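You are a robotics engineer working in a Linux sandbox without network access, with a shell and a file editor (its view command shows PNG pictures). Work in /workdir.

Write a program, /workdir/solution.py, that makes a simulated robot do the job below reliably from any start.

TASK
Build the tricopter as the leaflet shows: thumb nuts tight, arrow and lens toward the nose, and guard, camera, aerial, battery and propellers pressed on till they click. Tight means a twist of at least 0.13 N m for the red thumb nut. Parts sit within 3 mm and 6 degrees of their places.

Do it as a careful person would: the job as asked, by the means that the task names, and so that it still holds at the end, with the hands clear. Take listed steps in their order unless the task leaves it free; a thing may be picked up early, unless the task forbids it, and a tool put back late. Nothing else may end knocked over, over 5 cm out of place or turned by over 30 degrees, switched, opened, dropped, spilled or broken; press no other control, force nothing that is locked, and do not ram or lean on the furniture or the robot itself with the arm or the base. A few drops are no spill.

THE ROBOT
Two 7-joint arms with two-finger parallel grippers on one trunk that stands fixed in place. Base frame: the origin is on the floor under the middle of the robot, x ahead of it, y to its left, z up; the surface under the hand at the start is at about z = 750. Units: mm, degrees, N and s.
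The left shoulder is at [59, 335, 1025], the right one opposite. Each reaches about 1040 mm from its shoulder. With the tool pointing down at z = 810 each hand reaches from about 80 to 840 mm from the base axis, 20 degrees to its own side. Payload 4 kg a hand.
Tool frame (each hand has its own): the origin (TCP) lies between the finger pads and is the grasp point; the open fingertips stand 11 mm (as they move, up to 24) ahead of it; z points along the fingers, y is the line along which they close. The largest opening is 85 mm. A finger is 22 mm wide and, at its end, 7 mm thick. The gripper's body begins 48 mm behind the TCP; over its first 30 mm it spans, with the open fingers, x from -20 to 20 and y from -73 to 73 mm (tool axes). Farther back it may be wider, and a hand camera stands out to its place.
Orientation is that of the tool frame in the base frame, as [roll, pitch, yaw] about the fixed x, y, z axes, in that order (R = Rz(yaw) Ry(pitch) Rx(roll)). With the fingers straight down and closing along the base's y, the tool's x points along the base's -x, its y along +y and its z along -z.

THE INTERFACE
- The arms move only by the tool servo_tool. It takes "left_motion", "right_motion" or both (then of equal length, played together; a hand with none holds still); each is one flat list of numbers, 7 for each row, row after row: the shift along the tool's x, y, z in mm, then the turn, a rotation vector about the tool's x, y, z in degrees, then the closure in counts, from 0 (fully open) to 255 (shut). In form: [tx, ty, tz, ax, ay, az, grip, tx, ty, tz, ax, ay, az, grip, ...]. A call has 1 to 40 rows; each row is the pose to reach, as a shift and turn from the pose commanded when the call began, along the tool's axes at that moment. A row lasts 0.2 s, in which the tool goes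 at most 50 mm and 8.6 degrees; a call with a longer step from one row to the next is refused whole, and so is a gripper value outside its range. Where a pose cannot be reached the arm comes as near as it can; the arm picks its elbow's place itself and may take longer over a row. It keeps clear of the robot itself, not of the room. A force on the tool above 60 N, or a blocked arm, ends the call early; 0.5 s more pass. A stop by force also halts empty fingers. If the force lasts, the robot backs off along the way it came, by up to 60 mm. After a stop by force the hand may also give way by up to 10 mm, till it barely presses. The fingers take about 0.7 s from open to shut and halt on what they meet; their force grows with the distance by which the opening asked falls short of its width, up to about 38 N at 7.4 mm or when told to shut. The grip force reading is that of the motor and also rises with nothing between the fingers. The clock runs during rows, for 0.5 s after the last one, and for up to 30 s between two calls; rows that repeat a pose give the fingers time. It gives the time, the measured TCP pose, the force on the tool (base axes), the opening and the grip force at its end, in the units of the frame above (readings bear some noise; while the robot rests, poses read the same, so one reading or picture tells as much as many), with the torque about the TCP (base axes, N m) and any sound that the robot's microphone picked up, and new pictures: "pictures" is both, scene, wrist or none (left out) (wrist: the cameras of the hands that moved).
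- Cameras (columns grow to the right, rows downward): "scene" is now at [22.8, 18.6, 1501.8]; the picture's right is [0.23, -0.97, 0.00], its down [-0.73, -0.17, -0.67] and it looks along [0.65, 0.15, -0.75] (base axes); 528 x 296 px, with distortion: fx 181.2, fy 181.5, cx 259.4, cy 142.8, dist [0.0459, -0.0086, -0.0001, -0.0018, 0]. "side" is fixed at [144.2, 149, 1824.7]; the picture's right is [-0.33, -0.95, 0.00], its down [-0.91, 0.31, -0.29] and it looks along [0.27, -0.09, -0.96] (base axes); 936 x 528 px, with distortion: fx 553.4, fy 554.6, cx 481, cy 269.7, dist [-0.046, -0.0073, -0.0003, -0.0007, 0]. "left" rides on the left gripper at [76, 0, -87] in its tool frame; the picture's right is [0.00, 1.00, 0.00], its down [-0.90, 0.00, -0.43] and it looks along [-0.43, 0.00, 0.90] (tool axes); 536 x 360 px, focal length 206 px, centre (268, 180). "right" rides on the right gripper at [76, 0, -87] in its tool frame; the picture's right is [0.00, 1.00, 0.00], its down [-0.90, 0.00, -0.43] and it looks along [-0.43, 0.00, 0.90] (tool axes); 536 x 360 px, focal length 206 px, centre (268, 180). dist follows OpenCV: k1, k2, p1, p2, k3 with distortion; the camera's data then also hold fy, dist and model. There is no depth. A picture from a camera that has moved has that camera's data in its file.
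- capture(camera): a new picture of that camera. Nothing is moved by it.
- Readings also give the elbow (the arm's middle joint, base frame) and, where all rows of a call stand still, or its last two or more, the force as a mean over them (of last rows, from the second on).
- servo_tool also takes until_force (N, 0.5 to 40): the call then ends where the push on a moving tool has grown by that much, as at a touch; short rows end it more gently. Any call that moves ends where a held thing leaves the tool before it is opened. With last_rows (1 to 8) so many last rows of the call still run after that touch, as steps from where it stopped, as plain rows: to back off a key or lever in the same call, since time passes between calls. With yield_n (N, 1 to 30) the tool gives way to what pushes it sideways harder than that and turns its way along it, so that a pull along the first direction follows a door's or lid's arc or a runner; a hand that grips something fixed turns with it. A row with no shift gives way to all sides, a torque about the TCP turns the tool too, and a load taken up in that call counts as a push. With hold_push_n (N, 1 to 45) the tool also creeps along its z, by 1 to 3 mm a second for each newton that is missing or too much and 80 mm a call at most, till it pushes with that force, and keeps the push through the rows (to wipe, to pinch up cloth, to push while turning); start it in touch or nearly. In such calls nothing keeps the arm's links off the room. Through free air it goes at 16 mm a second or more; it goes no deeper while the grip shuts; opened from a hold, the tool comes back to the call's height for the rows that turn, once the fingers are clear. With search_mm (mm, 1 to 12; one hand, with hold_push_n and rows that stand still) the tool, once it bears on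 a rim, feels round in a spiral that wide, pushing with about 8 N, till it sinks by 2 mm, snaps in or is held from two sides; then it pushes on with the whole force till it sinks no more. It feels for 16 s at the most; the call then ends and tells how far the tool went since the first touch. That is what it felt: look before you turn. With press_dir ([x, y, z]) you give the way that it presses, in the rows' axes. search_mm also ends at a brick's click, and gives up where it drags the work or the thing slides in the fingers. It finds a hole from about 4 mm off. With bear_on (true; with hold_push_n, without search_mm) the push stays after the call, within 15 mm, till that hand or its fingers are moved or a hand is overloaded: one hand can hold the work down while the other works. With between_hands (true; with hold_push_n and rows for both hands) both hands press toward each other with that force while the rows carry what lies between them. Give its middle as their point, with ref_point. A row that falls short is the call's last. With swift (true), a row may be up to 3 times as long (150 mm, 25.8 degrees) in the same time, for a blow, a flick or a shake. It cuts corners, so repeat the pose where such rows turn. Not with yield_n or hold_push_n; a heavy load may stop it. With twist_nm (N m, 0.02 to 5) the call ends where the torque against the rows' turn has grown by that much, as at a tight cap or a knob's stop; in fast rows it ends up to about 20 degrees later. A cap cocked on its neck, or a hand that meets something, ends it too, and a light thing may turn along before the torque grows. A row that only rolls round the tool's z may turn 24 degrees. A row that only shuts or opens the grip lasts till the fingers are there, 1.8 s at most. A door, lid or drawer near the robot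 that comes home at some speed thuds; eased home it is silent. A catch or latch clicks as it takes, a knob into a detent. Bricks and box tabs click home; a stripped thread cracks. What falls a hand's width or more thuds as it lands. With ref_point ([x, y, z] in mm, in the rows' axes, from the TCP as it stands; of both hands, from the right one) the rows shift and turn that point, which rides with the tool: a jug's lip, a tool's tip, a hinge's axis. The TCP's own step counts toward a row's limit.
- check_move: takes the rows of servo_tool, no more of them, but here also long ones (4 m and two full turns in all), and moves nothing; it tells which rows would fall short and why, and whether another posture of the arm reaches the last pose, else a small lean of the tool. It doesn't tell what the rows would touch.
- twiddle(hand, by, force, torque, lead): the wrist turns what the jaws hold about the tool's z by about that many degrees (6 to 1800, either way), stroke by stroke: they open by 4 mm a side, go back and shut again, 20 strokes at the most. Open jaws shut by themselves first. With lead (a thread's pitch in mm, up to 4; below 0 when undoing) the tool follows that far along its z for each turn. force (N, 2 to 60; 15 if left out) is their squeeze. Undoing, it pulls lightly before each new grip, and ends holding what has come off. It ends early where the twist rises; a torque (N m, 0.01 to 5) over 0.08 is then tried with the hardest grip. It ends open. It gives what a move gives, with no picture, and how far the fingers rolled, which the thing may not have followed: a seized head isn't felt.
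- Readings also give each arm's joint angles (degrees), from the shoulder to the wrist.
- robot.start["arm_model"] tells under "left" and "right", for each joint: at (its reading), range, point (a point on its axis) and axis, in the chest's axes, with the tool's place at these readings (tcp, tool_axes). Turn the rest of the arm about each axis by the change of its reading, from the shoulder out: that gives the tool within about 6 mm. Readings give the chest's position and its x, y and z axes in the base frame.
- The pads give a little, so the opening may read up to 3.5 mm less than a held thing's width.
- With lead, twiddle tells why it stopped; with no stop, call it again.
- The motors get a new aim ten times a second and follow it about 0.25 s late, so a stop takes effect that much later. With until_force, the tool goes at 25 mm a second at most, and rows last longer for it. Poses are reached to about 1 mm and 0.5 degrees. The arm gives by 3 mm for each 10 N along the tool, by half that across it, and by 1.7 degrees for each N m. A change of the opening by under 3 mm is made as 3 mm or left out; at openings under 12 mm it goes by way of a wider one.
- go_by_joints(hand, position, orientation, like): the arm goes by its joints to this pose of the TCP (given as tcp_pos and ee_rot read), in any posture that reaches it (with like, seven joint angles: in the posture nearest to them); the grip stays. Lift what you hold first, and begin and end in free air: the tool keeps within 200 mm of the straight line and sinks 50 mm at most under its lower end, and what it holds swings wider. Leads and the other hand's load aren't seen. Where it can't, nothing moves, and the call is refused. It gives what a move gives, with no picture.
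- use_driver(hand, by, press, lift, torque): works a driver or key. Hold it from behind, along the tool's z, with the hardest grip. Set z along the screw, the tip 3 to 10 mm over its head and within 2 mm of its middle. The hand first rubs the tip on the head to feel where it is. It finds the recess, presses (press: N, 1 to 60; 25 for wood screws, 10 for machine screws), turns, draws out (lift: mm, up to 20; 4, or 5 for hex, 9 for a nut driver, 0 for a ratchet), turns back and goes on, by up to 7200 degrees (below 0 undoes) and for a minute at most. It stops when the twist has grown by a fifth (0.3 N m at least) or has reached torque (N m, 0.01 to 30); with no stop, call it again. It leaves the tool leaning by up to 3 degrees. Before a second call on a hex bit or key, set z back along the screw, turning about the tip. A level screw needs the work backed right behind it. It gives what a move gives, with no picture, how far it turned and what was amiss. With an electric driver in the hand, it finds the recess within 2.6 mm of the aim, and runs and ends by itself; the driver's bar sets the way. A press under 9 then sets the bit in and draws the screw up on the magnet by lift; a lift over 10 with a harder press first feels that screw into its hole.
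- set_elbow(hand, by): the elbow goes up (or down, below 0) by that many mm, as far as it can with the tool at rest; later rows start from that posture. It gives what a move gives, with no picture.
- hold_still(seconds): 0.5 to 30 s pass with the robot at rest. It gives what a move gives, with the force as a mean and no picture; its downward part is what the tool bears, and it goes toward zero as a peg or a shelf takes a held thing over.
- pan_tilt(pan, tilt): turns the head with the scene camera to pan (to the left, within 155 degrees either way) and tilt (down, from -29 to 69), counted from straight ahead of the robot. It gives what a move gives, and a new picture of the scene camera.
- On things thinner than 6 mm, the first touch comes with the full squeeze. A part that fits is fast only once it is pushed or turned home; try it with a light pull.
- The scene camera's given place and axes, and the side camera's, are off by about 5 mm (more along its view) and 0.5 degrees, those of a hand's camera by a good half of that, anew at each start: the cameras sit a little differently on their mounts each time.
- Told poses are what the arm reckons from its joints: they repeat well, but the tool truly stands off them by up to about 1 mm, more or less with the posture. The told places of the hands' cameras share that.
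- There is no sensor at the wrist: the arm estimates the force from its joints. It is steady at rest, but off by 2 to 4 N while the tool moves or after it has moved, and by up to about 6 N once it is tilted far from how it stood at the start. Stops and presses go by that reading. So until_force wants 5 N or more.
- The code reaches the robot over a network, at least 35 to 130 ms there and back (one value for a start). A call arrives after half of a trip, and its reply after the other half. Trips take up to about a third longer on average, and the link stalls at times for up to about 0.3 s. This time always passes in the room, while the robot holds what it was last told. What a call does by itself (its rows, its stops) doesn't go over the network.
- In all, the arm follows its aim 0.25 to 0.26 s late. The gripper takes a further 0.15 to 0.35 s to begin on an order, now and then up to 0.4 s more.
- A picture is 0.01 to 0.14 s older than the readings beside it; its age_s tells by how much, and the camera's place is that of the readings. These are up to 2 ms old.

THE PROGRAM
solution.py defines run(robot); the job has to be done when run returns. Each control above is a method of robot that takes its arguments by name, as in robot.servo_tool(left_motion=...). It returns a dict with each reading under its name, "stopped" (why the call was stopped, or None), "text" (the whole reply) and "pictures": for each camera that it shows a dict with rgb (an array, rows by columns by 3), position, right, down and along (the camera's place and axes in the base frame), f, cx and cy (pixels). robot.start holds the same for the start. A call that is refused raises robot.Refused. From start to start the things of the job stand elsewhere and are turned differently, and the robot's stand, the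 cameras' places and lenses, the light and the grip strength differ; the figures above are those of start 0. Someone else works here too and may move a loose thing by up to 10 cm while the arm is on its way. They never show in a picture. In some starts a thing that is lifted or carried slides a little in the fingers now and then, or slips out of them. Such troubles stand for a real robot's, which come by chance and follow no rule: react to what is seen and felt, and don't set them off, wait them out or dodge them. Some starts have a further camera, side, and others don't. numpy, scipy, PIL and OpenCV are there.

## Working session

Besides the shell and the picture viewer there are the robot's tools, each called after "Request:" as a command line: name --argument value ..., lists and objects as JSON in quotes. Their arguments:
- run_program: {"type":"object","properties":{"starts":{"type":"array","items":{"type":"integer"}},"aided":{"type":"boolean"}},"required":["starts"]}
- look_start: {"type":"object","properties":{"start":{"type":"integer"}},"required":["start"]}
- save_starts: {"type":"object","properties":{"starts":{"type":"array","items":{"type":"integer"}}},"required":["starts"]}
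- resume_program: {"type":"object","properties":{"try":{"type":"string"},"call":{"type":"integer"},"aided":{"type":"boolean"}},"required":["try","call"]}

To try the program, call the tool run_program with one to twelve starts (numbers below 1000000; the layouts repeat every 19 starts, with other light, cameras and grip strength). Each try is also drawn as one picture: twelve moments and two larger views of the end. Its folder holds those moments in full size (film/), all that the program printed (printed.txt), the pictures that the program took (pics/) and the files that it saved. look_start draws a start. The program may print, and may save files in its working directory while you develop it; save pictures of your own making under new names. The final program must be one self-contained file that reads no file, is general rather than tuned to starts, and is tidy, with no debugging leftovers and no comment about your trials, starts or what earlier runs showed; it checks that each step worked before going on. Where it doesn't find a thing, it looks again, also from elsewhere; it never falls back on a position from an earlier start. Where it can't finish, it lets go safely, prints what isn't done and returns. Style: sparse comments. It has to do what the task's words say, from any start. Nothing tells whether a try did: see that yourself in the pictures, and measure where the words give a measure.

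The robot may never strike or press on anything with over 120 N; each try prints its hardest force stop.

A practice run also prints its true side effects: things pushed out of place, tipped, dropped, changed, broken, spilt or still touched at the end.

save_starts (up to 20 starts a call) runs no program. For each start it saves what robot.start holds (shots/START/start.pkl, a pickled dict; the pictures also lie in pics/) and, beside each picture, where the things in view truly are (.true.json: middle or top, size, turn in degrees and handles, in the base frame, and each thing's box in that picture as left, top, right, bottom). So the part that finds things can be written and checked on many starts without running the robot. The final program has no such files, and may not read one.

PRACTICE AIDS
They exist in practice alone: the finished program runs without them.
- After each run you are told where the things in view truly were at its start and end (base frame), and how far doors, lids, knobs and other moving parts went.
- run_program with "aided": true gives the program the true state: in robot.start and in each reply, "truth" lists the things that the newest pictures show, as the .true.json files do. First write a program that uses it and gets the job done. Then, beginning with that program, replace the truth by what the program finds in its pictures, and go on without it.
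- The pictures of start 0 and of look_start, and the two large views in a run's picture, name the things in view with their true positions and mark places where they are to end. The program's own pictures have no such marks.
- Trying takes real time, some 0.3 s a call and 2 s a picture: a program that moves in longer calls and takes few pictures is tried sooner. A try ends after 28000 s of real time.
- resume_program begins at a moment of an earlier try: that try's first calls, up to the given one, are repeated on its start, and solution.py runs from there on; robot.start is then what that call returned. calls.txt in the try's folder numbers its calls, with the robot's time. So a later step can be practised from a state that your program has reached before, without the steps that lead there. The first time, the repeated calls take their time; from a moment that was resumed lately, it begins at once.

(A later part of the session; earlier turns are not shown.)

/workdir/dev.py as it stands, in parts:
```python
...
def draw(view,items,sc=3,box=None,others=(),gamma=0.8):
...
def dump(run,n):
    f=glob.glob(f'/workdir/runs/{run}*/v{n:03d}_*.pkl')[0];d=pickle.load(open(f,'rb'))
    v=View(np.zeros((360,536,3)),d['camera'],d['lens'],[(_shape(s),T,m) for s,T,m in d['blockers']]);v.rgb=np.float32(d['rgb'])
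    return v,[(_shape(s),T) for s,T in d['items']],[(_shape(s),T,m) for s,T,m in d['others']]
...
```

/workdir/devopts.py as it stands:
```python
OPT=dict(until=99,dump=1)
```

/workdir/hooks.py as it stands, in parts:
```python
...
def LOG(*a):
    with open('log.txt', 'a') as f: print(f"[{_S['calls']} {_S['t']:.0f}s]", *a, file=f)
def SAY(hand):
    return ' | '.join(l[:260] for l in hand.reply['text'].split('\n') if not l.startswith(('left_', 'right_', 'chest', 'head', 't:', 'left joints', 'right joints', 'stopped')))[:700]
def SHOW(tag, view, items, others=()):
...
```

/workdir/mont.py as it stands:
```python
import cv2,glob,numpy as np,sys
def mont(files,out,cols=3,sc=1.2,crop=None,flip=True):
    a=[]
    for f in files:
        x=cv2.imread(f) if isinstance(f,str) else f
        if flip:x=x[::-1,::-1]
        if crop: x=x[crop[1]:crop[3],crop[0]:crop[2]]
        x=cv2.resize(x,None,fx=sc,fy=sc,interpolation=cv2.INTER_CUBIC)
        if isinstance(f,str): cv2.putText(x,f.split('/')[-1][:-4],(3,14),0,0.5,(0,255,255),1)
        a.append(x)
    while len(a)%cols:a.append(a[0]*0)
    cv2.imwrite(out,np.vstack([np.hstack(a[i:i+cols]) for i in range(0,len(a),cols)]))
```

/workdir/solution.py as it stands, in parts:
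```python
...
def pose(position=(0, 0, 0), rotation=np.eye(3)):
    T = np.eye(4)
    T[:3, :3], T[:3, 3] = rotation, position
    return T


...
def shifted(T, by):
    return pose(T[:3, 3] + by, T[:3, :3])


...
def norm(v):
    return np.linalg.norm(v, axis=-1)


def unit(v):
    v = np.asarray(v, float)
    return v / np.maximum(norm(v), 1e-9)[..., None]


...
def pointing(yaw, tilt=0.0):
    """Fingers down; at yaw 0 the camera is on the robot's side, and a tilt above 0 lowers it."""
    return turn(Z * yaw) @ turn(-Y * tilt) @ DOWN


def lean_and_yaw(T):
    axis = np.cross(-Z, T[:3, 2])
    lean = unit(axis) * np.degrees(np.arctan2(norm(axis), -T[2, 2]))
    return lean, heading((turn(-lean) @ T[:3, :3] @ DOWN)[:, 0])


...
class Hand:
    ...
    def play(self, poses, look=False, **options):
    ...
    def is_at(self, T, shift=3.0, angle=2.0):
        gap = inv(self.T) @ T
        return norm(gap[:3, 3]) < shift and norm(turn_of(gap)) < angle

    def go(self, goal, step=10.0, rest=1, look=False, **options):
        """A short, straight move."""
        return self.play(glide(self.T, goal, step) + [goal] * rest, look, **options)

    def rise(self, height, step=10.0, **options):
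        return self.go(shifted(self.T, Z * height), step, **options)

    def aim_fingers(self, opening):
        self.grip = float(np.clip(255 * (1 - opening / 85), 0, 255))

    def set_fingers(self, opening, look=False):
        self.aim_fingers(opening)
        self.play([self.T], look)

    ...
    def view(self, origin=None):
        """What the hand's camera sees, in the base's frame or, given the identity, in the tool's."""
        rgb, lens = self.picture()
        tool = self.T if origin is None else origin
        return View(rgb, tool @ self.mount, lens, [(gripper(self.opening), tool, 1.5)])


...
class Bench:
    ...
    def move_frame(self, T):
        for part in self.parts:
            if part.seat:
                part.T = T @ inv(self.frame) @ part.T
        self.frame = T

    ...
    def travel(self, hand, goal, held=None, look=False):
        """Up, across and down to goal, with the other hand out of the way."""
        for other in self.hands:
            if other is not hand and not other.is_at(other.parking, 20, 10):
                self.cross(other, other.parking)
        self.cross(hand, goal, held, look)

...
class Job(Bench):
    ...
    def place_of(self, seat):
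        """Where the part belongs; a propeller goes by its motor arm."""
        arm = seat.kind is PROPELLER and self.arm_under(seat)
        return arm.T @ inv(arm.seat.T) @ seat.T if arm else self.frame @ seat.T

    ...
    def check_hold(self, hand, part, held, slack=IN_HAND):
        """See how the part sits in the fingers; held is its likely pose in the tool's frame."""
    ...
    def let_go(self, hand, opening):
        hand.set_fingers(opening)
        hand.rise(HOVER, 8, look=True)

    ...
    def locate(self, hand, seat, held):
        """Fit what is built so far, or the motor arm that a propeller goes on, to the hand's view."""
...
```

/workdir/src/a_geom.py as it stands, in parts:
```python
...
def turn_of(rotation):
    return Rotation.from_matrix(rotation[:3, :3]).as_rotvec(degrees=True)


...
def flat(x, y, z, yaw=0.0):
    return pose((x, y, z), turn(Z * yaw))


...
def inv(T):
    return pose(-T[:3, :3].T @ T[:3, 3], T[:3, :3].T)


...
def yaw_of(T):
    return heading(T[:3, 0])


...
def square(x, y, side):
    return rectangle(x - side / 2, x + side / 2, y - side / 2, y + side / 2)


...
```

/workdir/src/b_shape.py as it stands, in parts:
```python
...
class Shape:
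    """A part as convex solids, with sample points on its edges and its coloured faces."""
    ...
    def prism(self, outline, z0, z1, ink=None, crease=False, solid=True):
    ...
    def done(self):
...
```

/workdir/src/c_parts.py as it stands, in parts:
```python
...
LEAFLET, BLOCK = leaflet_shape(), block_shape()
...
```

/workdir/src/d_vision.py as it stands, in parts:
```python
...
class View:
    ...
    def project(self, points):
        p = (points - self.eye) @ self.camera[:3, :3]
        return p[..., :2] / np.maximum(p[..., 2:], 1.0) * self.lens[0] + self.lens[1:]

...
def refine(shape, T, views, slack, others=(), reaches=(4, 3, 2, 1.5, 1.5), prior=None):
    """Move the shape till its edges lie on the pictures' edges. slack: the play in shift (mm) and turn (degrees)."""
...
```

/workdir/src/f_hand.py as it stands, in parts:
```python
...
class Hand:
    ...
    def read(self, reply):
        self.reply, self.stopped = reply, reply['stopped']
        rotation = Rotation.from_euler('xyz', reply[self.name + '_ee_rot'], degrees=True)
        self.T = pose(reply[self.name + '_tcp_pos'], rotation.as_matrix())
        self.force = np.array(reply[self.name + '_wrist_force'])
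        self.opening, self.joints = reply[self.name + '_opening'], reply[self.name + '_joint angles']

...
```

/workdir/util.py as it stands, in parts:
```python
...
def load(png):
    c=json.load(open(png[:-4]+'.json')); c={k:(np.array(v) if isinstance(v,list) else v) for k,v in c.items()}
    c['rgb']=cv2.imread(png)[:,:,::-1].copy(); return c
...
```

View /tmp/a.png

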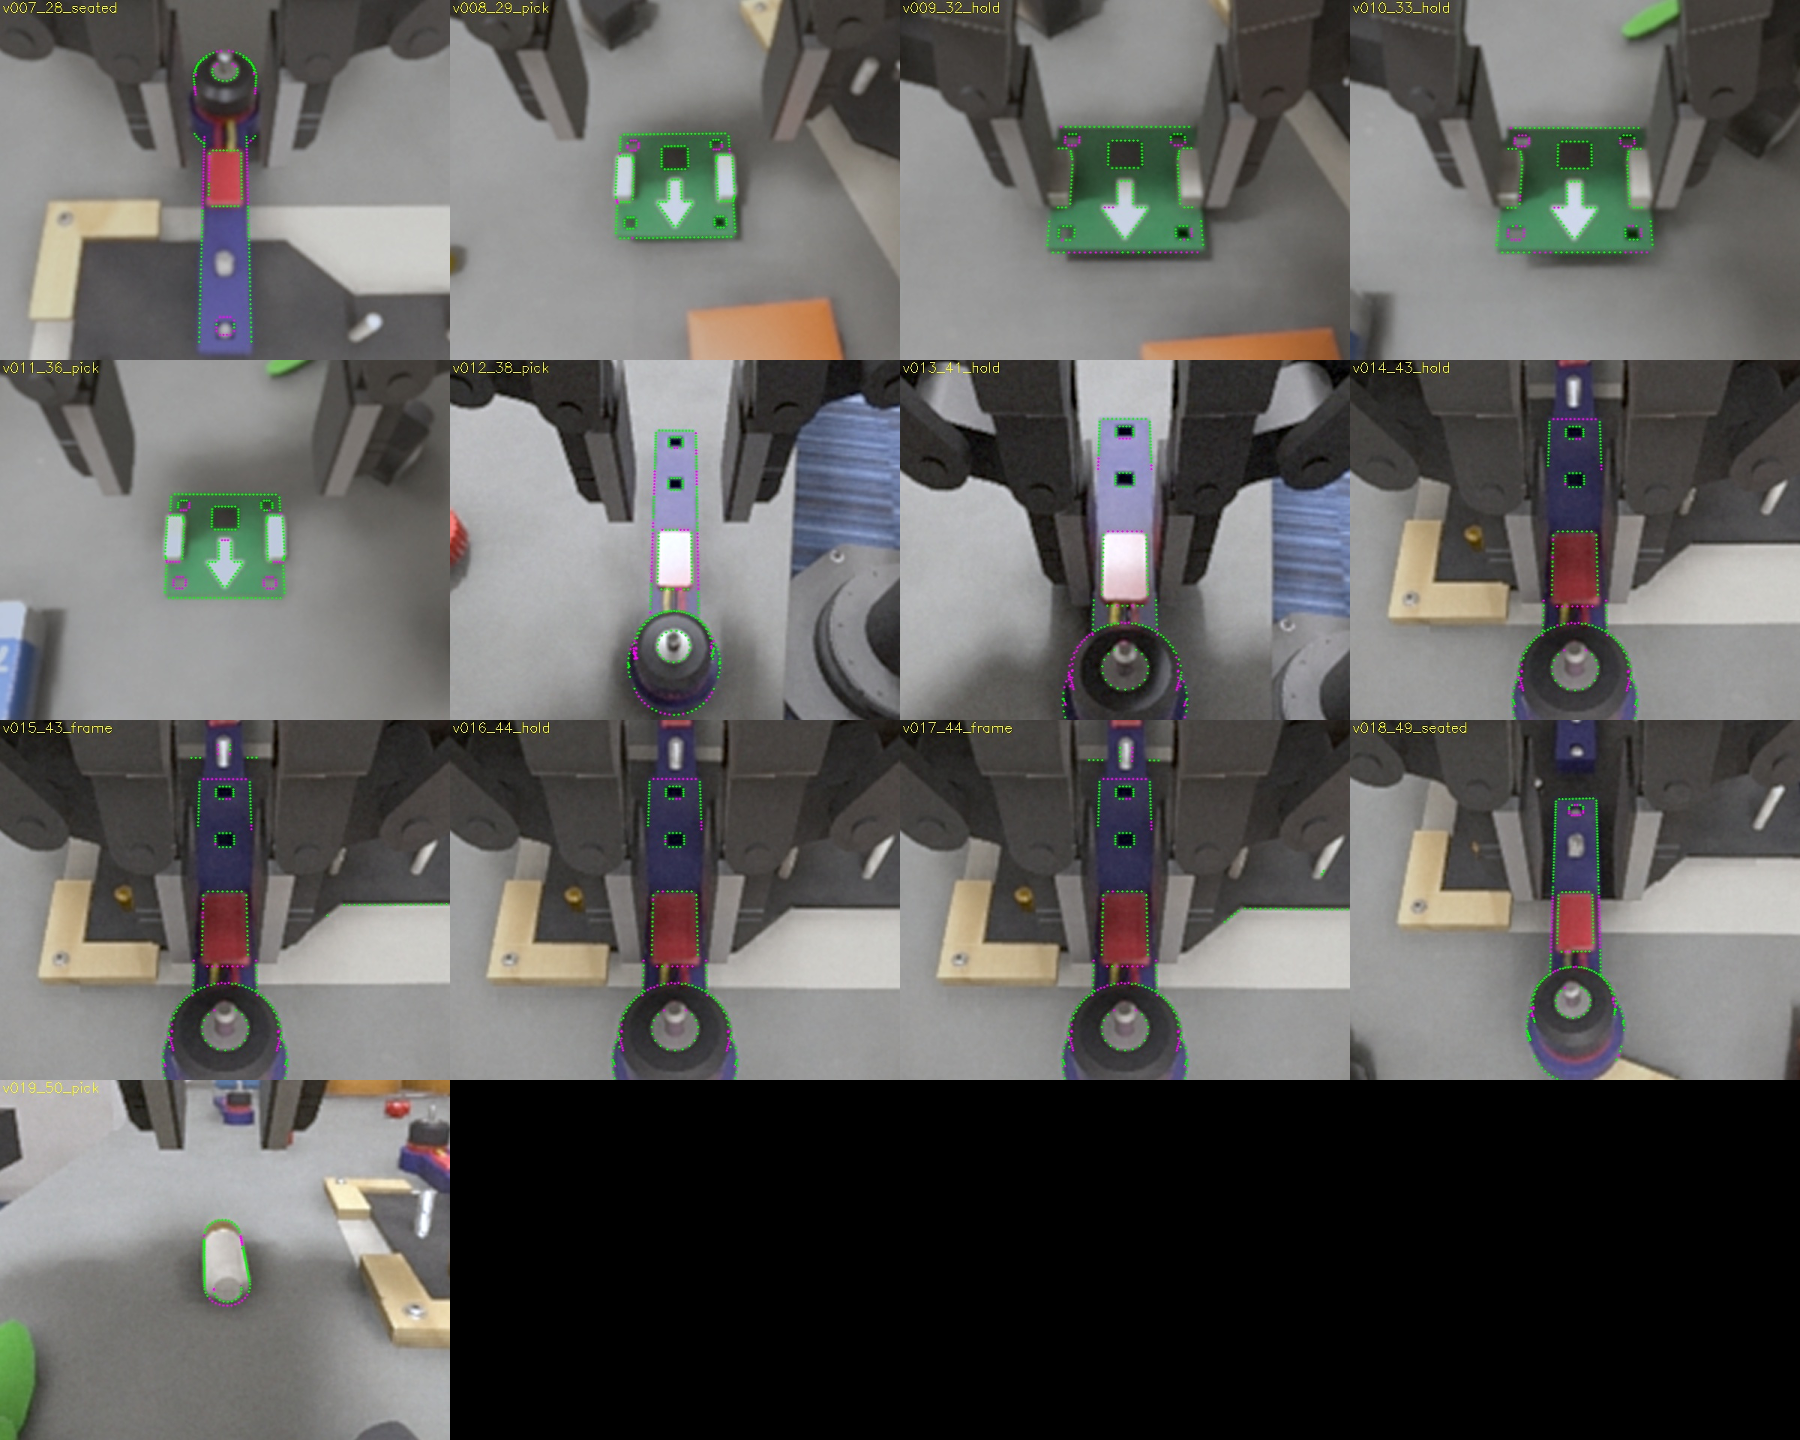

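```bash
cd /workdir && ls runs/010_start7/pics | tr '\n' ' '; python - <<'E'
exec(open('dev.py').read())
ims=[]
P=np.array([567.5,-49,760])
import re
for f in sorted(glob.glob('runs/010_start7/v0*.pkl')):
    n=int(f.split('/v')[1][:3])
    if n<11: continue
    v,items,others=dump('010_start7',n)
    if 'hold' in f: continue
    px=v.project(P)
    if (px>5).all() and (px<v.size-5).all():
        print(f,px)
        ims.append(draw(v,[(BLOCK,flat(567.5,-49,750))] if 0 else [],6,(px,50))[::-1,::-1])
mont(ims,'/tmp/a.png',3,1,flip=False)
E
```

```text
000_left.json 000_left.png 000_right.json 000_right.png 000_scene.json 000_scene.png 000_side.json 000_side.png 002_left.json 002_left.png 004_left.json 004_left.png 005_left.json 005_left.png 008_right.json 008_right.png 010_right.json 010_right.png 011_right.json 011_right.png 013_right.json 013_right.png 015_right.json 015_right.png 018_right.json 018_right.png 022_left.json 022_left.png 024_left.json 024_left.png 027_left.json 027_left.png 028_left.json 028_left.png 032_left.json 032_left.png 033_left.json 033_left.png 035_left.json 035_left.png 040_left.json 040_left.png 041_left.json 041_left.png 045_left.json 045_left.png 046_left.json 046_left.png 050_left.json 050_left.png 053_right.json 053_right.png 057_right.json 057_right.png 060_right.json 060_right.png 061_right.json 061_right.png 068_right.json 068_right.png 069_right.json 069_right.png 073_right.json 073_right.png 075_right.json 075_right.png 079_right.json 079_right.png 083_left.json 083_left.png runs/010_start7/v011_36_pick.pkl [135.09 127.32]
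runs/010_start7/v015_43_frame.pkl [239.01 107.06]
runs/010_start7/v017_44_frame.pkl [240.3  105.34]
runs/010_start7/v018_49_seated.pkl [244.59 106.53]
```

View /tmp/a.png

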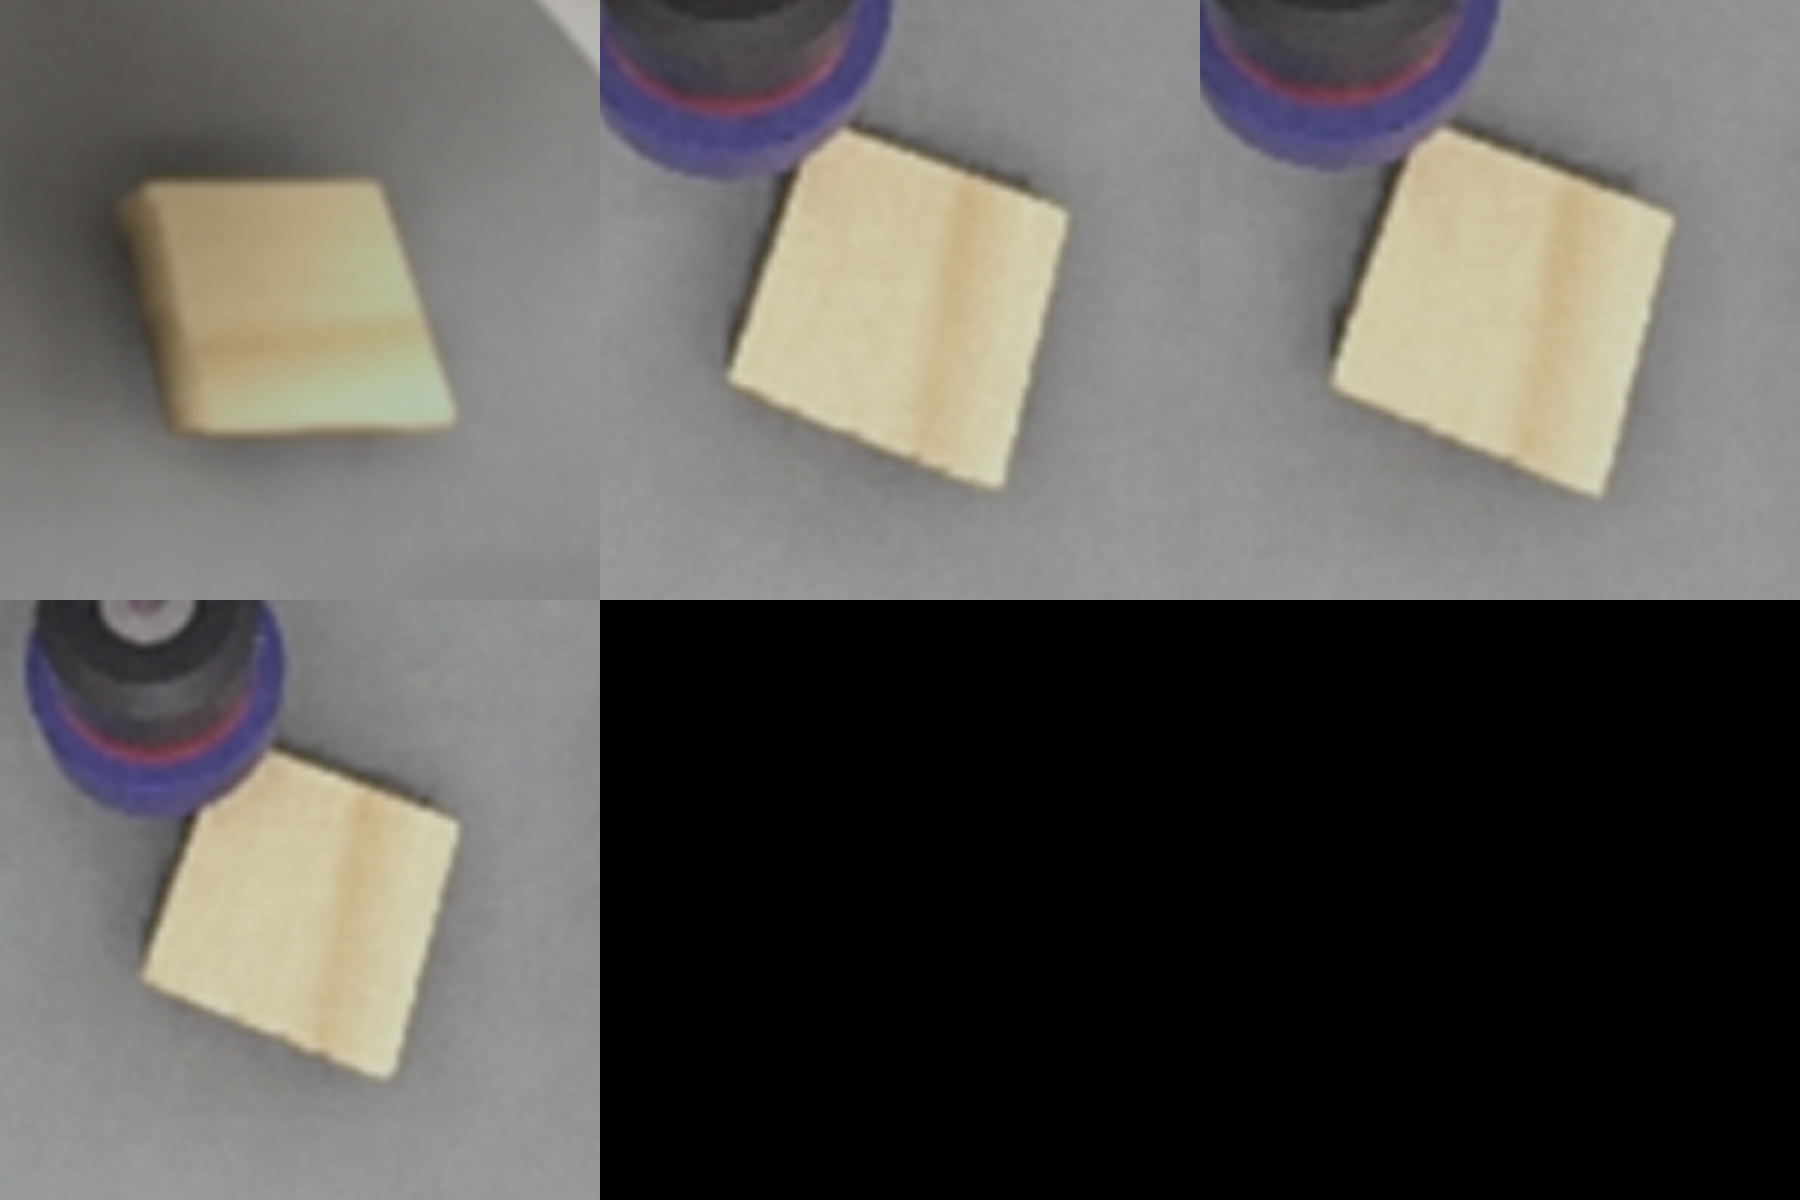

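```bash
cd /workdir && python - <<'E'
exec(open('dev.py').read())
def blk(a,h):
    s=Shape(1.0); s.prism(square(0,0,a),0,h,'any',crease=True); return s.done()
V=[dump('010_start7',n) for n in (11,15,17,18)]
st=pickle.load(open('runs/010_start7/state_199.8_0_0.pkl','rb'))
F=st['frame']
for a in (24,26,28,30):
  for (v,items,others) in V:
    f=refine(blk(a,10),flat(567.5,-49,750,-21),[v],(3,3,.3,.1,.1,5),[(s,T,1) for s,T in items[-1:]],reaches=(6,4,3,2,1.5))
    p=inv(F)@f.T
    print(a,round(f.edges,2),f.count,p[:3,3],round(yaw_of(p),1))
print([ (k,(inv(F)@T)[:3,3]) for k,T,s,_ in st['parts'] if s])
E
grep -n -i -B2 -A8 'side effect' -r runs/010_start7/printed.txt | head; cat runs/010_start7/calls.txt | tail -5
```

```text
24 0.4 164 [  18.63 -127.88   -0.12] -21.1
24 0.64 137 [  14.53 -129.65   -0.13] -21.2
24 0.6 139 [  14.66 -129.97   -0.13] -20.7
24 0.65 131 [  14.55 -130.08   -0.13] -20.5
26 0.5 176 [  17.23 -128.51   -0.1 ] -20.8
26 0.63 144 [  15.83 -128.96   -0.13] -20.7
26 0.59 145 [  15.95 -129.38   -0.13] -20.7
26 0.65 138 [  15.84 -129.5    -0.13] -20.6
28 0.75 188 [  16.32 -129.17   -0.14] -20.9
28 0.96 151 [  17.05 -128.41   -0.22] -20.6
28 0.94 152 [  17.27 -128.7    -0.11] -20.6
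28 1.0 146 [  17.16 -128.83   -0.11] -20.3
30 0.38 200 [  15.43 -129.92   -0.14] -19.7
30 0.62 158 [  18.35 -127.91   -0.17] -20.6
30 0.65 159 [  18.49 -128.23   -0.16] -20.4
30 0.87 150 [  16.6  -127.64   -0.18] -20.1
[('motor arm', array([0., 0., 0.])), ('motor arm', array([0., 0., 0.]))]
57 223.5 s servo_tool
58 225.7 s servo_tool
59 230.6 s servo_tool
60 235.8 s servo_tool
61 239.1 s servo_tool
```

```bash
cd /workdir && for c in 69 83 97; do grep -A9 "^== $c " runs/010_start2/replies.txt | grep -e == -e left_tcp -e left_ee -e left_joint -e left_wrist_t; done; grep -A26 "^== 86 " runs/010_start2/replies.txt | tail -6; cat runs/010_start2/calls.txt | sed -n 66,75p; cat mont.py
```

```text
== 69 servo_tool {'left_motion': 10, 'until_force': 7} 
left_tcp_pos: [551.3, 40.6, 803.8]
left_ee_rot: [-180.0, 4.0, -89.2]
left_wrist_torque: [0.34, -0.25, 0.13]
left_joint angles: [19.4, 53.5, -25.6, 73.9, 27.2, 61.0, 39.0]
== 83 servo_tool {'left_motion': 10, 'until_force': 7} 
left_tcp_pos: [550.8, 115.6, 805.3]
left_ee_rot: [-179.7, 1.6, -89.8]
left_wrist_torque: [0.56, -0.17, 0.15]
left_joint angles: [14.3, 47.1, -17.6, 85.0, 18.5, 51.3, 51.3]
== 97 servo_tool {'left_motion': 10, 'until_force': 7} 
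left_tcp_pos: [514.2, 79.4, 804.8]
left_ee_rot: [-179.4, 2.4, -30.3]
left_wrist_torque: [0.51, -0.23, 0.13]
left_joint angles: [27.0, 45.0, -3.7, 86.7, 4.2, 50.7, -2.1]
chest axes: [[1.0, 0.0, 0.0], [0.0, 1.0, 0.0], [0.0, 0.0, 1.0]]
head pan, tilt: [0.6, 54.0]
fingers rolled: 192.0
strokes: 3
stopped: the grip shut on nothing
== 87 servo_tool {'left_motion': 1} 
66 237.9 s servo_tool
67 239.7 s servo_tool
68 241.1 s servo_tool
69 243.2 s servo_tool
70 303.9 s twiddle
71 376.3 s twiddle
72 427.4 s twiddle
73 428.5 s servo_tool
74 430.7 s servo_tool
75 435.4 s servo_tool
import cv2,glob,numpy as np,sys
def mont(files,out,cols=3,sc=1.2,crop=None,flip=True):
    a=[]
    for f in files:
        x=cv2.imread(f) if isinstance(f,str) else f
        if flip:x=x[::-1,::-1]
        if crop: x=x[crop[1]:crop[3],crop[0]:crop[2]]
        x=cv2.resize(x,None,fx=sc,fy=sc,interpolation=cv2.INTER_CUBIC)
        if isinstance(f,str): cv2.putText(x,f.split('/')[-1][:-4],(3,14),0,0.5,(0,255,255),1)
        a.append(x)
    while len(a)%cols:a.append(a[0]*0)
    cv2.imwrite(out,np.vstack([np.hstack(a[i:i+cols]) for i in range(0,len(a),cols)]))
```

```bash
cd /workdir && cat > build.sh <<'E'
#!/bin/sh
cd /workdir
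if [ "$1" = final ]; then cat src/[a-z]_*.py | grep -v '#DEV$' > solution.py
elif [ "$1" = exp ]; then cat src/[a-z]_*.py exp.py hooks.py > solution.py
else cat src/[a-z]_*.py hooks.py > solution.py; fi
python -c "import ast;ast.parse(open('solution.py').read())" && wc -l solution.py
E
cat > exp.py <<'E'

def st(hand, tag, goal):
    r = hand.reply; n = hand.name
    tr = [(t['centre'], t['yaw'], t['tilt']) for t in r.get('truth') or [] if 'nut' in t['name'] and norm(np.array(t['centre'][:2]) - goal[:2, 3]) < 8]
    LOG('  ', tag, 'err', hand.T[:3, 3] - goal[:3, 3], 'lean', lean_and_yaw(hand.T)[0][:2], 'f', hand.force, 'tq', r[n + '_wrist_torque'][2], 'op', hand.opening, r[n + '_gripper_force'], 'j7', hand.joints[6], (hand.stopped or '')[:90], SAY(hand), tr)

def fit(self, part, move, seat):
    hand, held = move.hand, inv(move.hand.T) @ part.T
    turned = flat(0, 0, 0, yaw_of(inv(self.place_of(seat)) @ move.goal))
    self.move_frame(hand.frame)
    goal = lambda height: shifted(self.place_of(seat) @ turned @ inv(held), Z * height)
    self.travel(hand, goal(seat.entry + 12), part, look=True)
    for _ in range(2):
        held = self.check_hold(hand, part, held, (1.5, 0.3, 1.0, 0.2, 0.2, 0.2))
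        self.locate(hand, seat, part)
        if hand.is_at(goal(seat.entry + 12), 1.0, 1.0):
            break
        hand.go(goal(seat.entry + 12), 3, rest=2, look=True)
    hand.go(goal(seat.entry + 4), 4)
    hand.go(goal(-1.5), 1.5, until_force=7, look=True)
    st(hand, 'touch', goal(0))
    z = hand.T[2, 3] - goal(0)[2, 3]
    yaw0 = lean_and_yaw(hand.T)[1]
    g0 = goal(0); centre = self.place_of(seat)[:2, 3]
    at = lambda yaw, z: pose((*centre, g0[2, 3] + z), pointing(yaw))
    lo = yaw0 + (hand.joints[6] - 100) / 0.85
    hi = lo + 240
    yaw = yaw0
    def roll(a, b, z0, z1):
        n = int(np.ceil(abs(b - a) / 20))
        return [at(a + (b - a) * k / n, z0 + (z1 - z0) * k / n) for k in range(1, n + 1)]
    mode = OPT['mode'].pop(0)
    for k in range(14):
        hand.set_fingers(22.5 - 4)
        z1 = max(z - 0.8 * (yaw - lo) / 360, 0.5)
        ok = hand.play(roll(yaw, lo, z, z1) + [at(lo, z1)], True, twist_nm=0.08)
        st(hand, f'stroke {k}', g0)
        if not ok: break
        z = z1
        hand.set_fingers(30)
        hand.play(roll(lo, hi, z, z) + [at(hi, z)]); yaw = hi
    for k in range(3):
        y = lean_and_yaw(hand.T)[1]
        hand.set_fingers(30)
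        mid = y + (hand.joints[6] - 30) / 0.85
        hand.play(roll(y, mid, z, z) + [at(mid, z)] * 2, True)
        st(hand, 'ready', g0)
        if mode == 'twiddle':
            hand.read(self.robot.twiddle(hand=hand.name, by=360, force=15, torque=0.2, lead=0.8))
            st(hand, 'twiddle', g0)
            hand.aim_fingers(34)
        else:
            hand.set_fingers(0); hand.play([hand.T] * 3)
            st(hand, 'gripped', g0)
            hand.play([at(mid - a, z) for a in range(3, 118, 3)], True, twist_nm=mode)
            st(hand, 'tighten', g0)
    part.T, part.seat = self.place_of(seat) @ turned, seat
    self.let_go(hand, 32)
Job.fit = fit

def build(self):
    if OPT['exp'] == 'nut': return _build(self)
    hand = self.hands[1]; B = self.blocks.pop()
    hand.aim_fingers(0)
    d = unit([0.5, -1, 0])
    start = pose(B[:3, 3] - d * 34 + Z * 27, pointing(-60))
    self.travel(hand, shifted(start, Z * 40), look=True)
    hand.go(start, 5, until_force=8)
    st(hand, 'down', start)
    hand.go(shifted(start, d * 20), 1.5, until_force=8)
    st(hand, 'push', start)
    hand.go(start, 3)
    hand.rise(40, look=True)
    SHOW('block', hand.view(), [(BLOCK, B)])
_build, Job.build = Job.build, build
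E
echo "OPT=dict(until=7,dump=1,exp='block',call=36);OPT['from']='010_start7'" > devopts.py; ./build.sh exp
```

```text
1740 solution.py
```

Request:
resume_program --try "010_start7" --call 36

```text
start 7: the program ran to its end; ended at 167 s after 6 calls; force stops 0; side effects: none; picture: runs/011_start7/film.png
truly, at the start (base frame, mm): motor arm middle [379.0, 227.0, 768.0], turned 98.0 degrees; motor arm middle [427.0, 368.0, 768.0], turned -76.0 degrees; motor arm middle [566.0, 222.0, 768.0], turned 107.0 degrees; clamp plate middle [694.0, 227.0, 756.0], turned 73.0 degrees; damper sleeve middle [564.0, -138.0, 756.0], turned 58.0 degrees; damper sleeve middle [754.0, -84.0, 756.0], turned -162.0 degrees; damper sleeve middle [762.0, 312.0, 756.0], turned 10.0 degrees; damper sleeve middle [694.0, -122.0, 756.0], turned 85.0 degrees; flight board middle [568.0, -48.0, 764.0], turned -111.0 degrees; red thumb nut middle [585.0, 365.0, 757.0], turned -139.0 degrees; red thumb nut middle [467.0, 233.0, 757.0], turned 115.0 degrees; red thumb nut middle [656.0, 385.0, 757.0], turned -107.0 degrees; board guard middle [643.0, -46.0, 760.0], turned -16.0 degrees; small camera middle [476.0, -41.0, 760.0], turned 23.0 degrees; flight battery middle [513.0, -207.0, 759.0], turned -110.0 degrees; stub aerial middle [442.0, 49.0, 756.0], turned -84.0 degrees
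truly, at the end (base frame, mm): motor arm middle [379.0, 227.0, 768.0], turned 98.0 degrees; motor arm middle [427.0, 368.0, 768.0], turned -76.0 degrees; motor arm middle [551.0, 145.0, 768.0], turned 90.0 degrees; clamp plate middle [694.0, 227.0, 756.0], turned 73.0 degrees; damper sleeve middle [564.0, -138.0, 756.0], turned 58.0 degrees; damper sleeve middle [754.0, -84.0, 756.0], turned -162.0 degrees; damper sleeve middle [762.0, 312.0, 756.0], turned 10.0 degrees; damper sleeve middle [694.0, -122.0, 756.0], turned 85.0 degrees; flight board middle [491.0, -119.0, 754.0], turned -111.0 degrees; red thumb nut middle [585.0, 365.0, 757.0], turned -139.0 degrees; red thumb nut middle [467.0, 233.0, 757.0], turned 115.0 degrees; red thumb nut middle [656.0, 385.0, 757.0], turned -107.0 degrees; board guard middle [643.0, -46.0, 760.0], turned -16.0 degrees; small camera middle [476.0, -41.0, 760.0], turned 23.0 degrees; flight battery middle [513.0, -207.0, 759.0], turned -110.0 degrees; stub aerial middle [442.0, 49.0, 756.0], turned -84.0 degrees
```

```bash
cd /workdir && cat runs/011_start7/log.txt | cut -c1-300; echo "OPT=dict(until=7,dump=1,exp='nut',call=60,mode=[0.2,'twiddle',0.2]);OPT['from']='010_start2'" > devopts.py; cp runs/011_start7/v*block.jpg /tmp/b.jpg
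```

```text
[36 147s] resumed /workdir/runs/010_start7/state_146.9_0_0.pkl 146.9
[39 159s]    down err [ 0.15 -0.23 -0.6 ] lean [-0.36  0.02] f [0.1 0.2 1.6] tq 0.48 op 0.0 27.5 j7 67.3   []
[40 162s]    push err [  9.75 -17.63   0.4 ] lean [0.17 0.1 ] f [-1.1  1.9 -0.8] tq 0.24 op 0.0 27.1 j7 69.4   []
```

View /tmp/b.jpg

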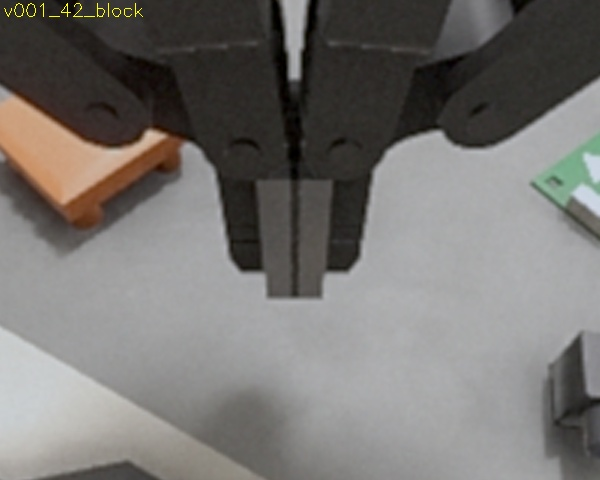

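Request:
resume_program --try "010_start2" --call 60 --aided true

```text
start 2: the program ran to its end; ended at 253 s after 15 calls; force stops 0; side effects: tc nut is still touched; picture: runs/012_start2/film.png
truly, at the start (base frame, mm): motor arm middle [547.0, 185.0, 768.0], turned 173.0 degrees; motor arm middle [487.0, 314.0, 768.0], turned -73.0 degrees; motor arm middle [413.0, 197.0, 768.0], turned -18.0 degrees; clamp plate middle [607.0, 363.0, 756.0], turned 180.0 degrees; damper sleeve middle [457.0, 8.0, 756.0], turned 167.0 degrees; damper sleeve middle [711.0, -124.0, 756.0], turned 140.0 degrees; damper sleeve middle [602.0, 268.0, 756.0], turned -66.0 degrees; damper sleeve middle [719.0, -196.0, 756.0], turned 25.0 degrees; flight board middle [651.0, -85.0, 764.0], turned -110.0 degrees; red thumb nut middle [418.0, 318.0, 757.0], turned -101.0 degrees; red thumb nut middle [681.0, 259.0, 757.0], turned -113.0 degrees; red thumb nut middle [694.0, 356.0, 757.0], turned 141.0 degrees; board guard middle [649.0, -208.0, 760.0], turned 176.0 degrees; small camera middle [808.0, -249.0, 760.0], turned 123.0 degrees; flight battery middle [564.0, -129.0, 759.0], turned -79.0 degrees; stub aerial middle [636.0, -11.0, 756.0], turned 82.0 degrees
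truly, at the end (base frame, mm): motor arm middle [486.0, 80.0, 768.0], turned 179.0 degrees; motor arm middle [551.0, 145.0, 768.0], turned 90.0 degrees; motor arm middle [551.0, 14.0, 768.0], turned -90.0 degrees; clamp plate middle [543.0, 80.0, 768.0], turned -90.0 degrees; damper sleeve middle [457.0, 8.0, 756.0], turned 167.0 degrees; damper sleeve middle [711.0, -124.0, 756.0], turned 140.0 degrees; damper sleeve middle [719.0, -196.0, 756.0], turned 25.0 degrees; flight board middle [651.0, -85.0, 764.0], turned -110.0 degrees; red thumb nut middle [418.0, 318.0, 757.0], turned -101.0 degrees; red thumb nut middle [551.0, 43.0, 778.0], turned 94.0 degrees; red thumb nut middle [694.0, 356.0, 757.0], turned 141.0 degrees; board guard middle [649.0, -208.0, 760.0], turned 176.0 degrees; small camera middle [808.0, -249.0, 760.0], turned 123.0 degrees; flight battery middle [564.0, -129.0, 759.0], turned -79.0 degrees; stub aerial middle [636.0, -11.0, 756.0], turned 82.0 degrees; green propeller middle [544.0, -56.0, 757.0], turned 169.0 degrees
n.py", line 987, in play
    self.read(self.robot.servo_tool(**{self.name + '_motion': np.ravel(rows).tolist()}, **options))
              ~~~~~~~~~~~~~~~~~~~~~^^^^^^^^^^^^^^^^^^^^^^^^^^^^^^^^^^^^^^^^^^^^^^^^^^^^^^^^^^^^^^^
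  File "solution.py", line 1732, in call
    out = getattr(s.r, n)(**kw); _S['calls'] += 1; _S['t'] = out.get('t', _S['t'])
    return self._answer()
           ~~~~~~~~~~~~^^
Refused: row 1 steps farther than a row can; nothing moved
```

```bash
cd /workdir && cat runs/012_start2/log.txt | cut -c1-330 | head -30; python - <<'E'
import cv2,glob
from mont import mont
mont(sorted(glob.glob('runs/011_start7/pics/*right.png'))[-2:],'/tmp/a.png',2,1.6)
E
```

```text
[60 222s] resumed /workdir/runs/010_start2/state_221.8_0_0.pkl 221.8
[60 222s] CHECKPOINT 4 real 233
[60 222s] CHECKPOINT 4 real 233
[60 222s] CHECKPOINT 4 real 233
[60 222s] fetch thumb nut left cost 1.9 tip [ 0.  0. 10.] at [681.11 258.63 749.82]
[61 227s] relocate thumb nut [0.93] moved [-0.05  0.67 -0.11] 0.4 z 749.71
[63 230s]  down: err [-0.06  0.5  -0.14] f [ 0.4 -1.   1.1]
[64 232s]  shut: op 22.8 of 22.5 err [-0.06  0.4  -0.14] f [ 0.6 -1.5  0.9] 39.8
[64 232s]  hold 0.89 1.0 83 [-0.22 -0.22  0.06 -0.04  0.02  0.  ] op 22.8
[65 237s]  hold 0.87 1.0 84 [-0.37 -0.13  0.46 -0.01  0.01  0.  ] op 22.8
[65 237s]  frame 0.93 321 [ 0.55  0.16 -0.13  0.04 -0.01  0.17] [0.12 0.2  0.27 0.13]
[66 239s]  hold 0.86 1.0 86 [-0.24 -0.07  0.36 -0.01  0.02 -0.  ] op 22.8
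[66 239s]  frame 0.9 317 [-0.23  0.31 -0.08  0.04  0.01 -0.14] [0.11 0.2  0.25 0.12]
[69 244s]    touch err [-0.31 -0.29  4.47] lean [ 0.5 -0.2] f [ 0.2 -0.5  0.9] tq 0.21 op 22.8 39.8 j7 40.9 stopped in row 9 (left hand): the force on the tool changed by as much as was asked; the c  [([552.0, 43.0, 778.0], 163.0, 0)]
[71 248s]    stroke 0 err [-0.11 -0.09  4.37] lean [-0.13  0.06] f [-2.8 -2.1  0.9] tq 0.19 op 22.8 21.4 j7 96.0   [([552.0, 43.0, 778.0], 94.0, 0)]
[74 252s] Traceback (most recent call last):
  File "solution.py", line 1738, in run
    try: _run(_Robot(robot))
         ~~~~^^^^^^^^^^^^^^^
  File "solution.py", line 1594, in run
    job.build()
    ~~~~~~~~~^^
  File "solution.py", line 1656, in build
    if OPT['exp'] == 'nut': return _build(self)
                                   ~~~~~~^^^^^^
  File "solution.py", line 1588, in build
    self.advance(seats)
    ~~~~~~~~~~~~^^^^^^^
  File "solution.py", line 1444, in advance
    self.fit(part, move, seat)
```

View /tmp/a.png

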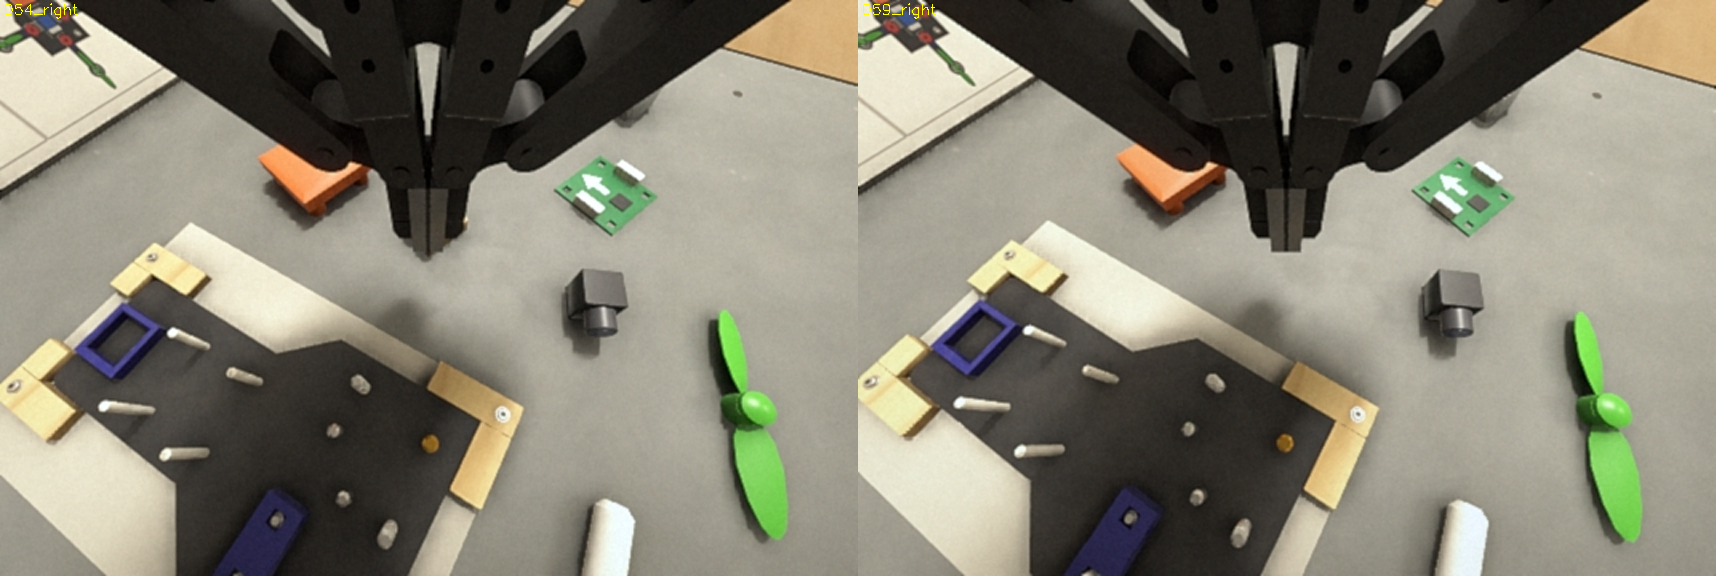

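```bash
cd /workdir && for c in 72 73 74; do grep -A9 "^== $c " runs/012_start2/replies.txt | grep -e == -e ^t: -e left_tcp -e left_ee -e left_joint -e left_wrist_t; done
python - <<'E'
s=open('exp.py').read()
a=s.index("    def roll(a, b, z0, z1):"); b=s.index("    part.T, part.seat")
s=s[:a]+'''    def roll(a, b, z0, z1, step=20, look=False, **o):
        first = inv(hand.T) @ at(a, z0)
        n = int(np.ceil(abs(b - a) / step))
        R = first[:3, :3]
        rows = [[*first[:3, 3], *turn_of(first), hand.grip]]
        for k in [*range(1, n + 1), n]:
            T = inv(hand.T) @ at(a + (b - a) * k / n, z0 + (z1 - z0) * k / n)
            rows.append([*T[:3, 3], *turn_of(T), hand.grip])
        hand.read(self.robot.servo_tool(**{hand.name + '_motion': np.ravel(rows).tolist()}, pictures='wrist' if look else 'none', **o))
        return not hand.stopped
    mode = OPT['mode'].pop(0)
    for k in range(14):
        hand.set_fingers(22.5 - 4)
        z1 = max(z - 0.8 * (yaw - lo) / 360, 0.5)
        ok = roll(yaw, lo, z, z1, look=True, twist_nm=0.08)
        st(hand, f'stroke {k}', g0)
        if not ok: break
        z = z1
        hand.set_fingers(30)
        roll(lo, hi, z, z); yaw = hi
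        st(hand, f'  back', g0)
    for k in range(3):
        y = lean_and_yaw(hand.T)[1]
        hand.set_fingers(30)
        mid = y + (hand.joints[6] - 30) / 0.85 + 0.1
        roll(y, mid, z, z, look=True)
        st(hand, 'ready', g0)
        if mode == 'twiddle':
            hand.read(self.robot.twiddle(hand=hand.name, by=360, force=15, torque=0.2, lead=0.8))
            st(hand, 'twiddle', g0)
            hand.aim_fingers(34)
        else:
            hand.set_fingers(0); hand.play([hand.T] * 3)
            st(hand, 'gripped', g0)
            roll(mid, mid - 110, z, z, 3, True, twist_nm=mode)
            st(hand, 'tighten', g0)
'''+s[b:]
open('exp.py','w').write(s)
E
./build.sh exp
```

```text
== 72 servo_tool {'left_motion': 1} 
t: 248.7
left_tcp_pos: [551.3, 43.9, 804.1]
left_ee_rot: [-179.8, 0.4, -159.3]
left_wrist_torque: [0.5, -0.3, 0.16]
left_joint angles: [5.0, 60.7, -53.2, 77.2, 50.1, 66.1, 95.6]
== 73 servo_tool {'left_motion': 8} 
t: 251.3
left_tcp_pos: [551.4, 42.1, 804.0]
left_ee_rot: [-180.0, 0.3, 1.0]
left_wrist_torque: [0.23, -0.12, 0.28]
left_joint angles: [57.8, 59.8, 57.3, 78.8, -51.3, 69.2, 3.5]
== 74 servo_tool {'left_motion': 1} 
t: 252.5
left_tcp_pos: [551.5, 42.4, 803.9]
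left_ee_rot: [-180.0, 0.3, 0.9]
left_wrist_torque: [0.23, -0.11, 0.28]
left_joint angles: [57.8, 59.8, 57.2, 78.8, -51.2, 69.1, 3.5]
1748 solution.py
```

Request:
resume_program --try "010_start2" --call 60 --aided true

```text
start 2: the program ran to its end; ended at 473 s after 79 calls; force stops 0; side effects: none; picture: runs/013_start2/film.png
truly, at the start (base frame, mm): motor arm middle [547.0, 185.0, 768.0], turned 173.0 degrees; motor arm middle [487.0, 314.0, 768.0], turned -73.0 degrees; motor arm middle [413.0, 197.0, 768.0], turned -18.0 degrees; clamp plate middle [607.0, 363.0, 756.0], turned 180.0 degrees; damper sleeve middle [457.0, 8.0, 756.0], turned 167.0 degrees; damper sleeve middle [711.0, -124.0, 756.0], turned 140.0 degrees; damper sleeve middle [602.0, 268.0, 756.0], turned -66.0 degrees; damper sleeve middle [719.0, -196.0, 756.0], turned 25.0 degrees; flight board middle [651.0, -85.0, 764.0], turned -110.0 degrees; red thumb nut middle [418.0, 318.0, 757.0], turned -101.0 degrees; red thumb nut middle [681.0, 259.0, 757.0], turned -113.0 degrees; red thumb nut middle [694.0, 356.0, 757.0], turned 141.0 degrees; board guard middle [649.0, -208.0, 760.0], turned 176.0 degrees; small camera middle [808.0, -249.0, 760.0], turned 123.0 degrees; flight battery middle [564.0, -129.0, 759.0], turned -79.0 degrees; stub aerial middle [636.0, -11.0, 756.0], turned 82.0 degrees
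truly, at the end (base frame, mm): motor arm middle [486.0, 80.0, 768.0], turned 180.0 degrees; motor arm middle [551.0, 145.0, 768.0], turned 90.0 degrees; motor arm middle [551.0, 15.0, 768.0], turned -90.0 degrees; clamp plate middle [543.0, 80.0, 768.0], turned -90.0 degrees; damper sleeve middle [457.0, 8.0, 756.0], turned 167.0 degrees; damper sleeve middle [711.0, -124.0, 756.0], turned 140.0 degrees; damper sleeve middle [602.0, 268.0, 756.0], turned -66.0 degrees; damper sleeve middle [719.0, -196.0, 756.0], turned 25.0 degrees; flight board middle [651.0, -85.0, 764.0], turned -110.0 degrees; red thumb nut middle [514.0, 80.0, 778.0], turned 6.0 degrees; red thumb nut middle [551.0, 43.0, 778.0], turned -48.0 degrees; red thumb nut middle [552.0, 117.0, 776.0], turned -151.0 degrees; board guard middle [649.0, -208.0, 760.0], turned 176.0 degrees; small camera middle [808.0, -249.0, 760.0], turned 123.0 degrees; flight battery middle [564.0, -129.0, 759.0], turned -79.0 degrees; stub aerial middle [636.0, -11.0, 756.0], turned 82.0 degrees
```

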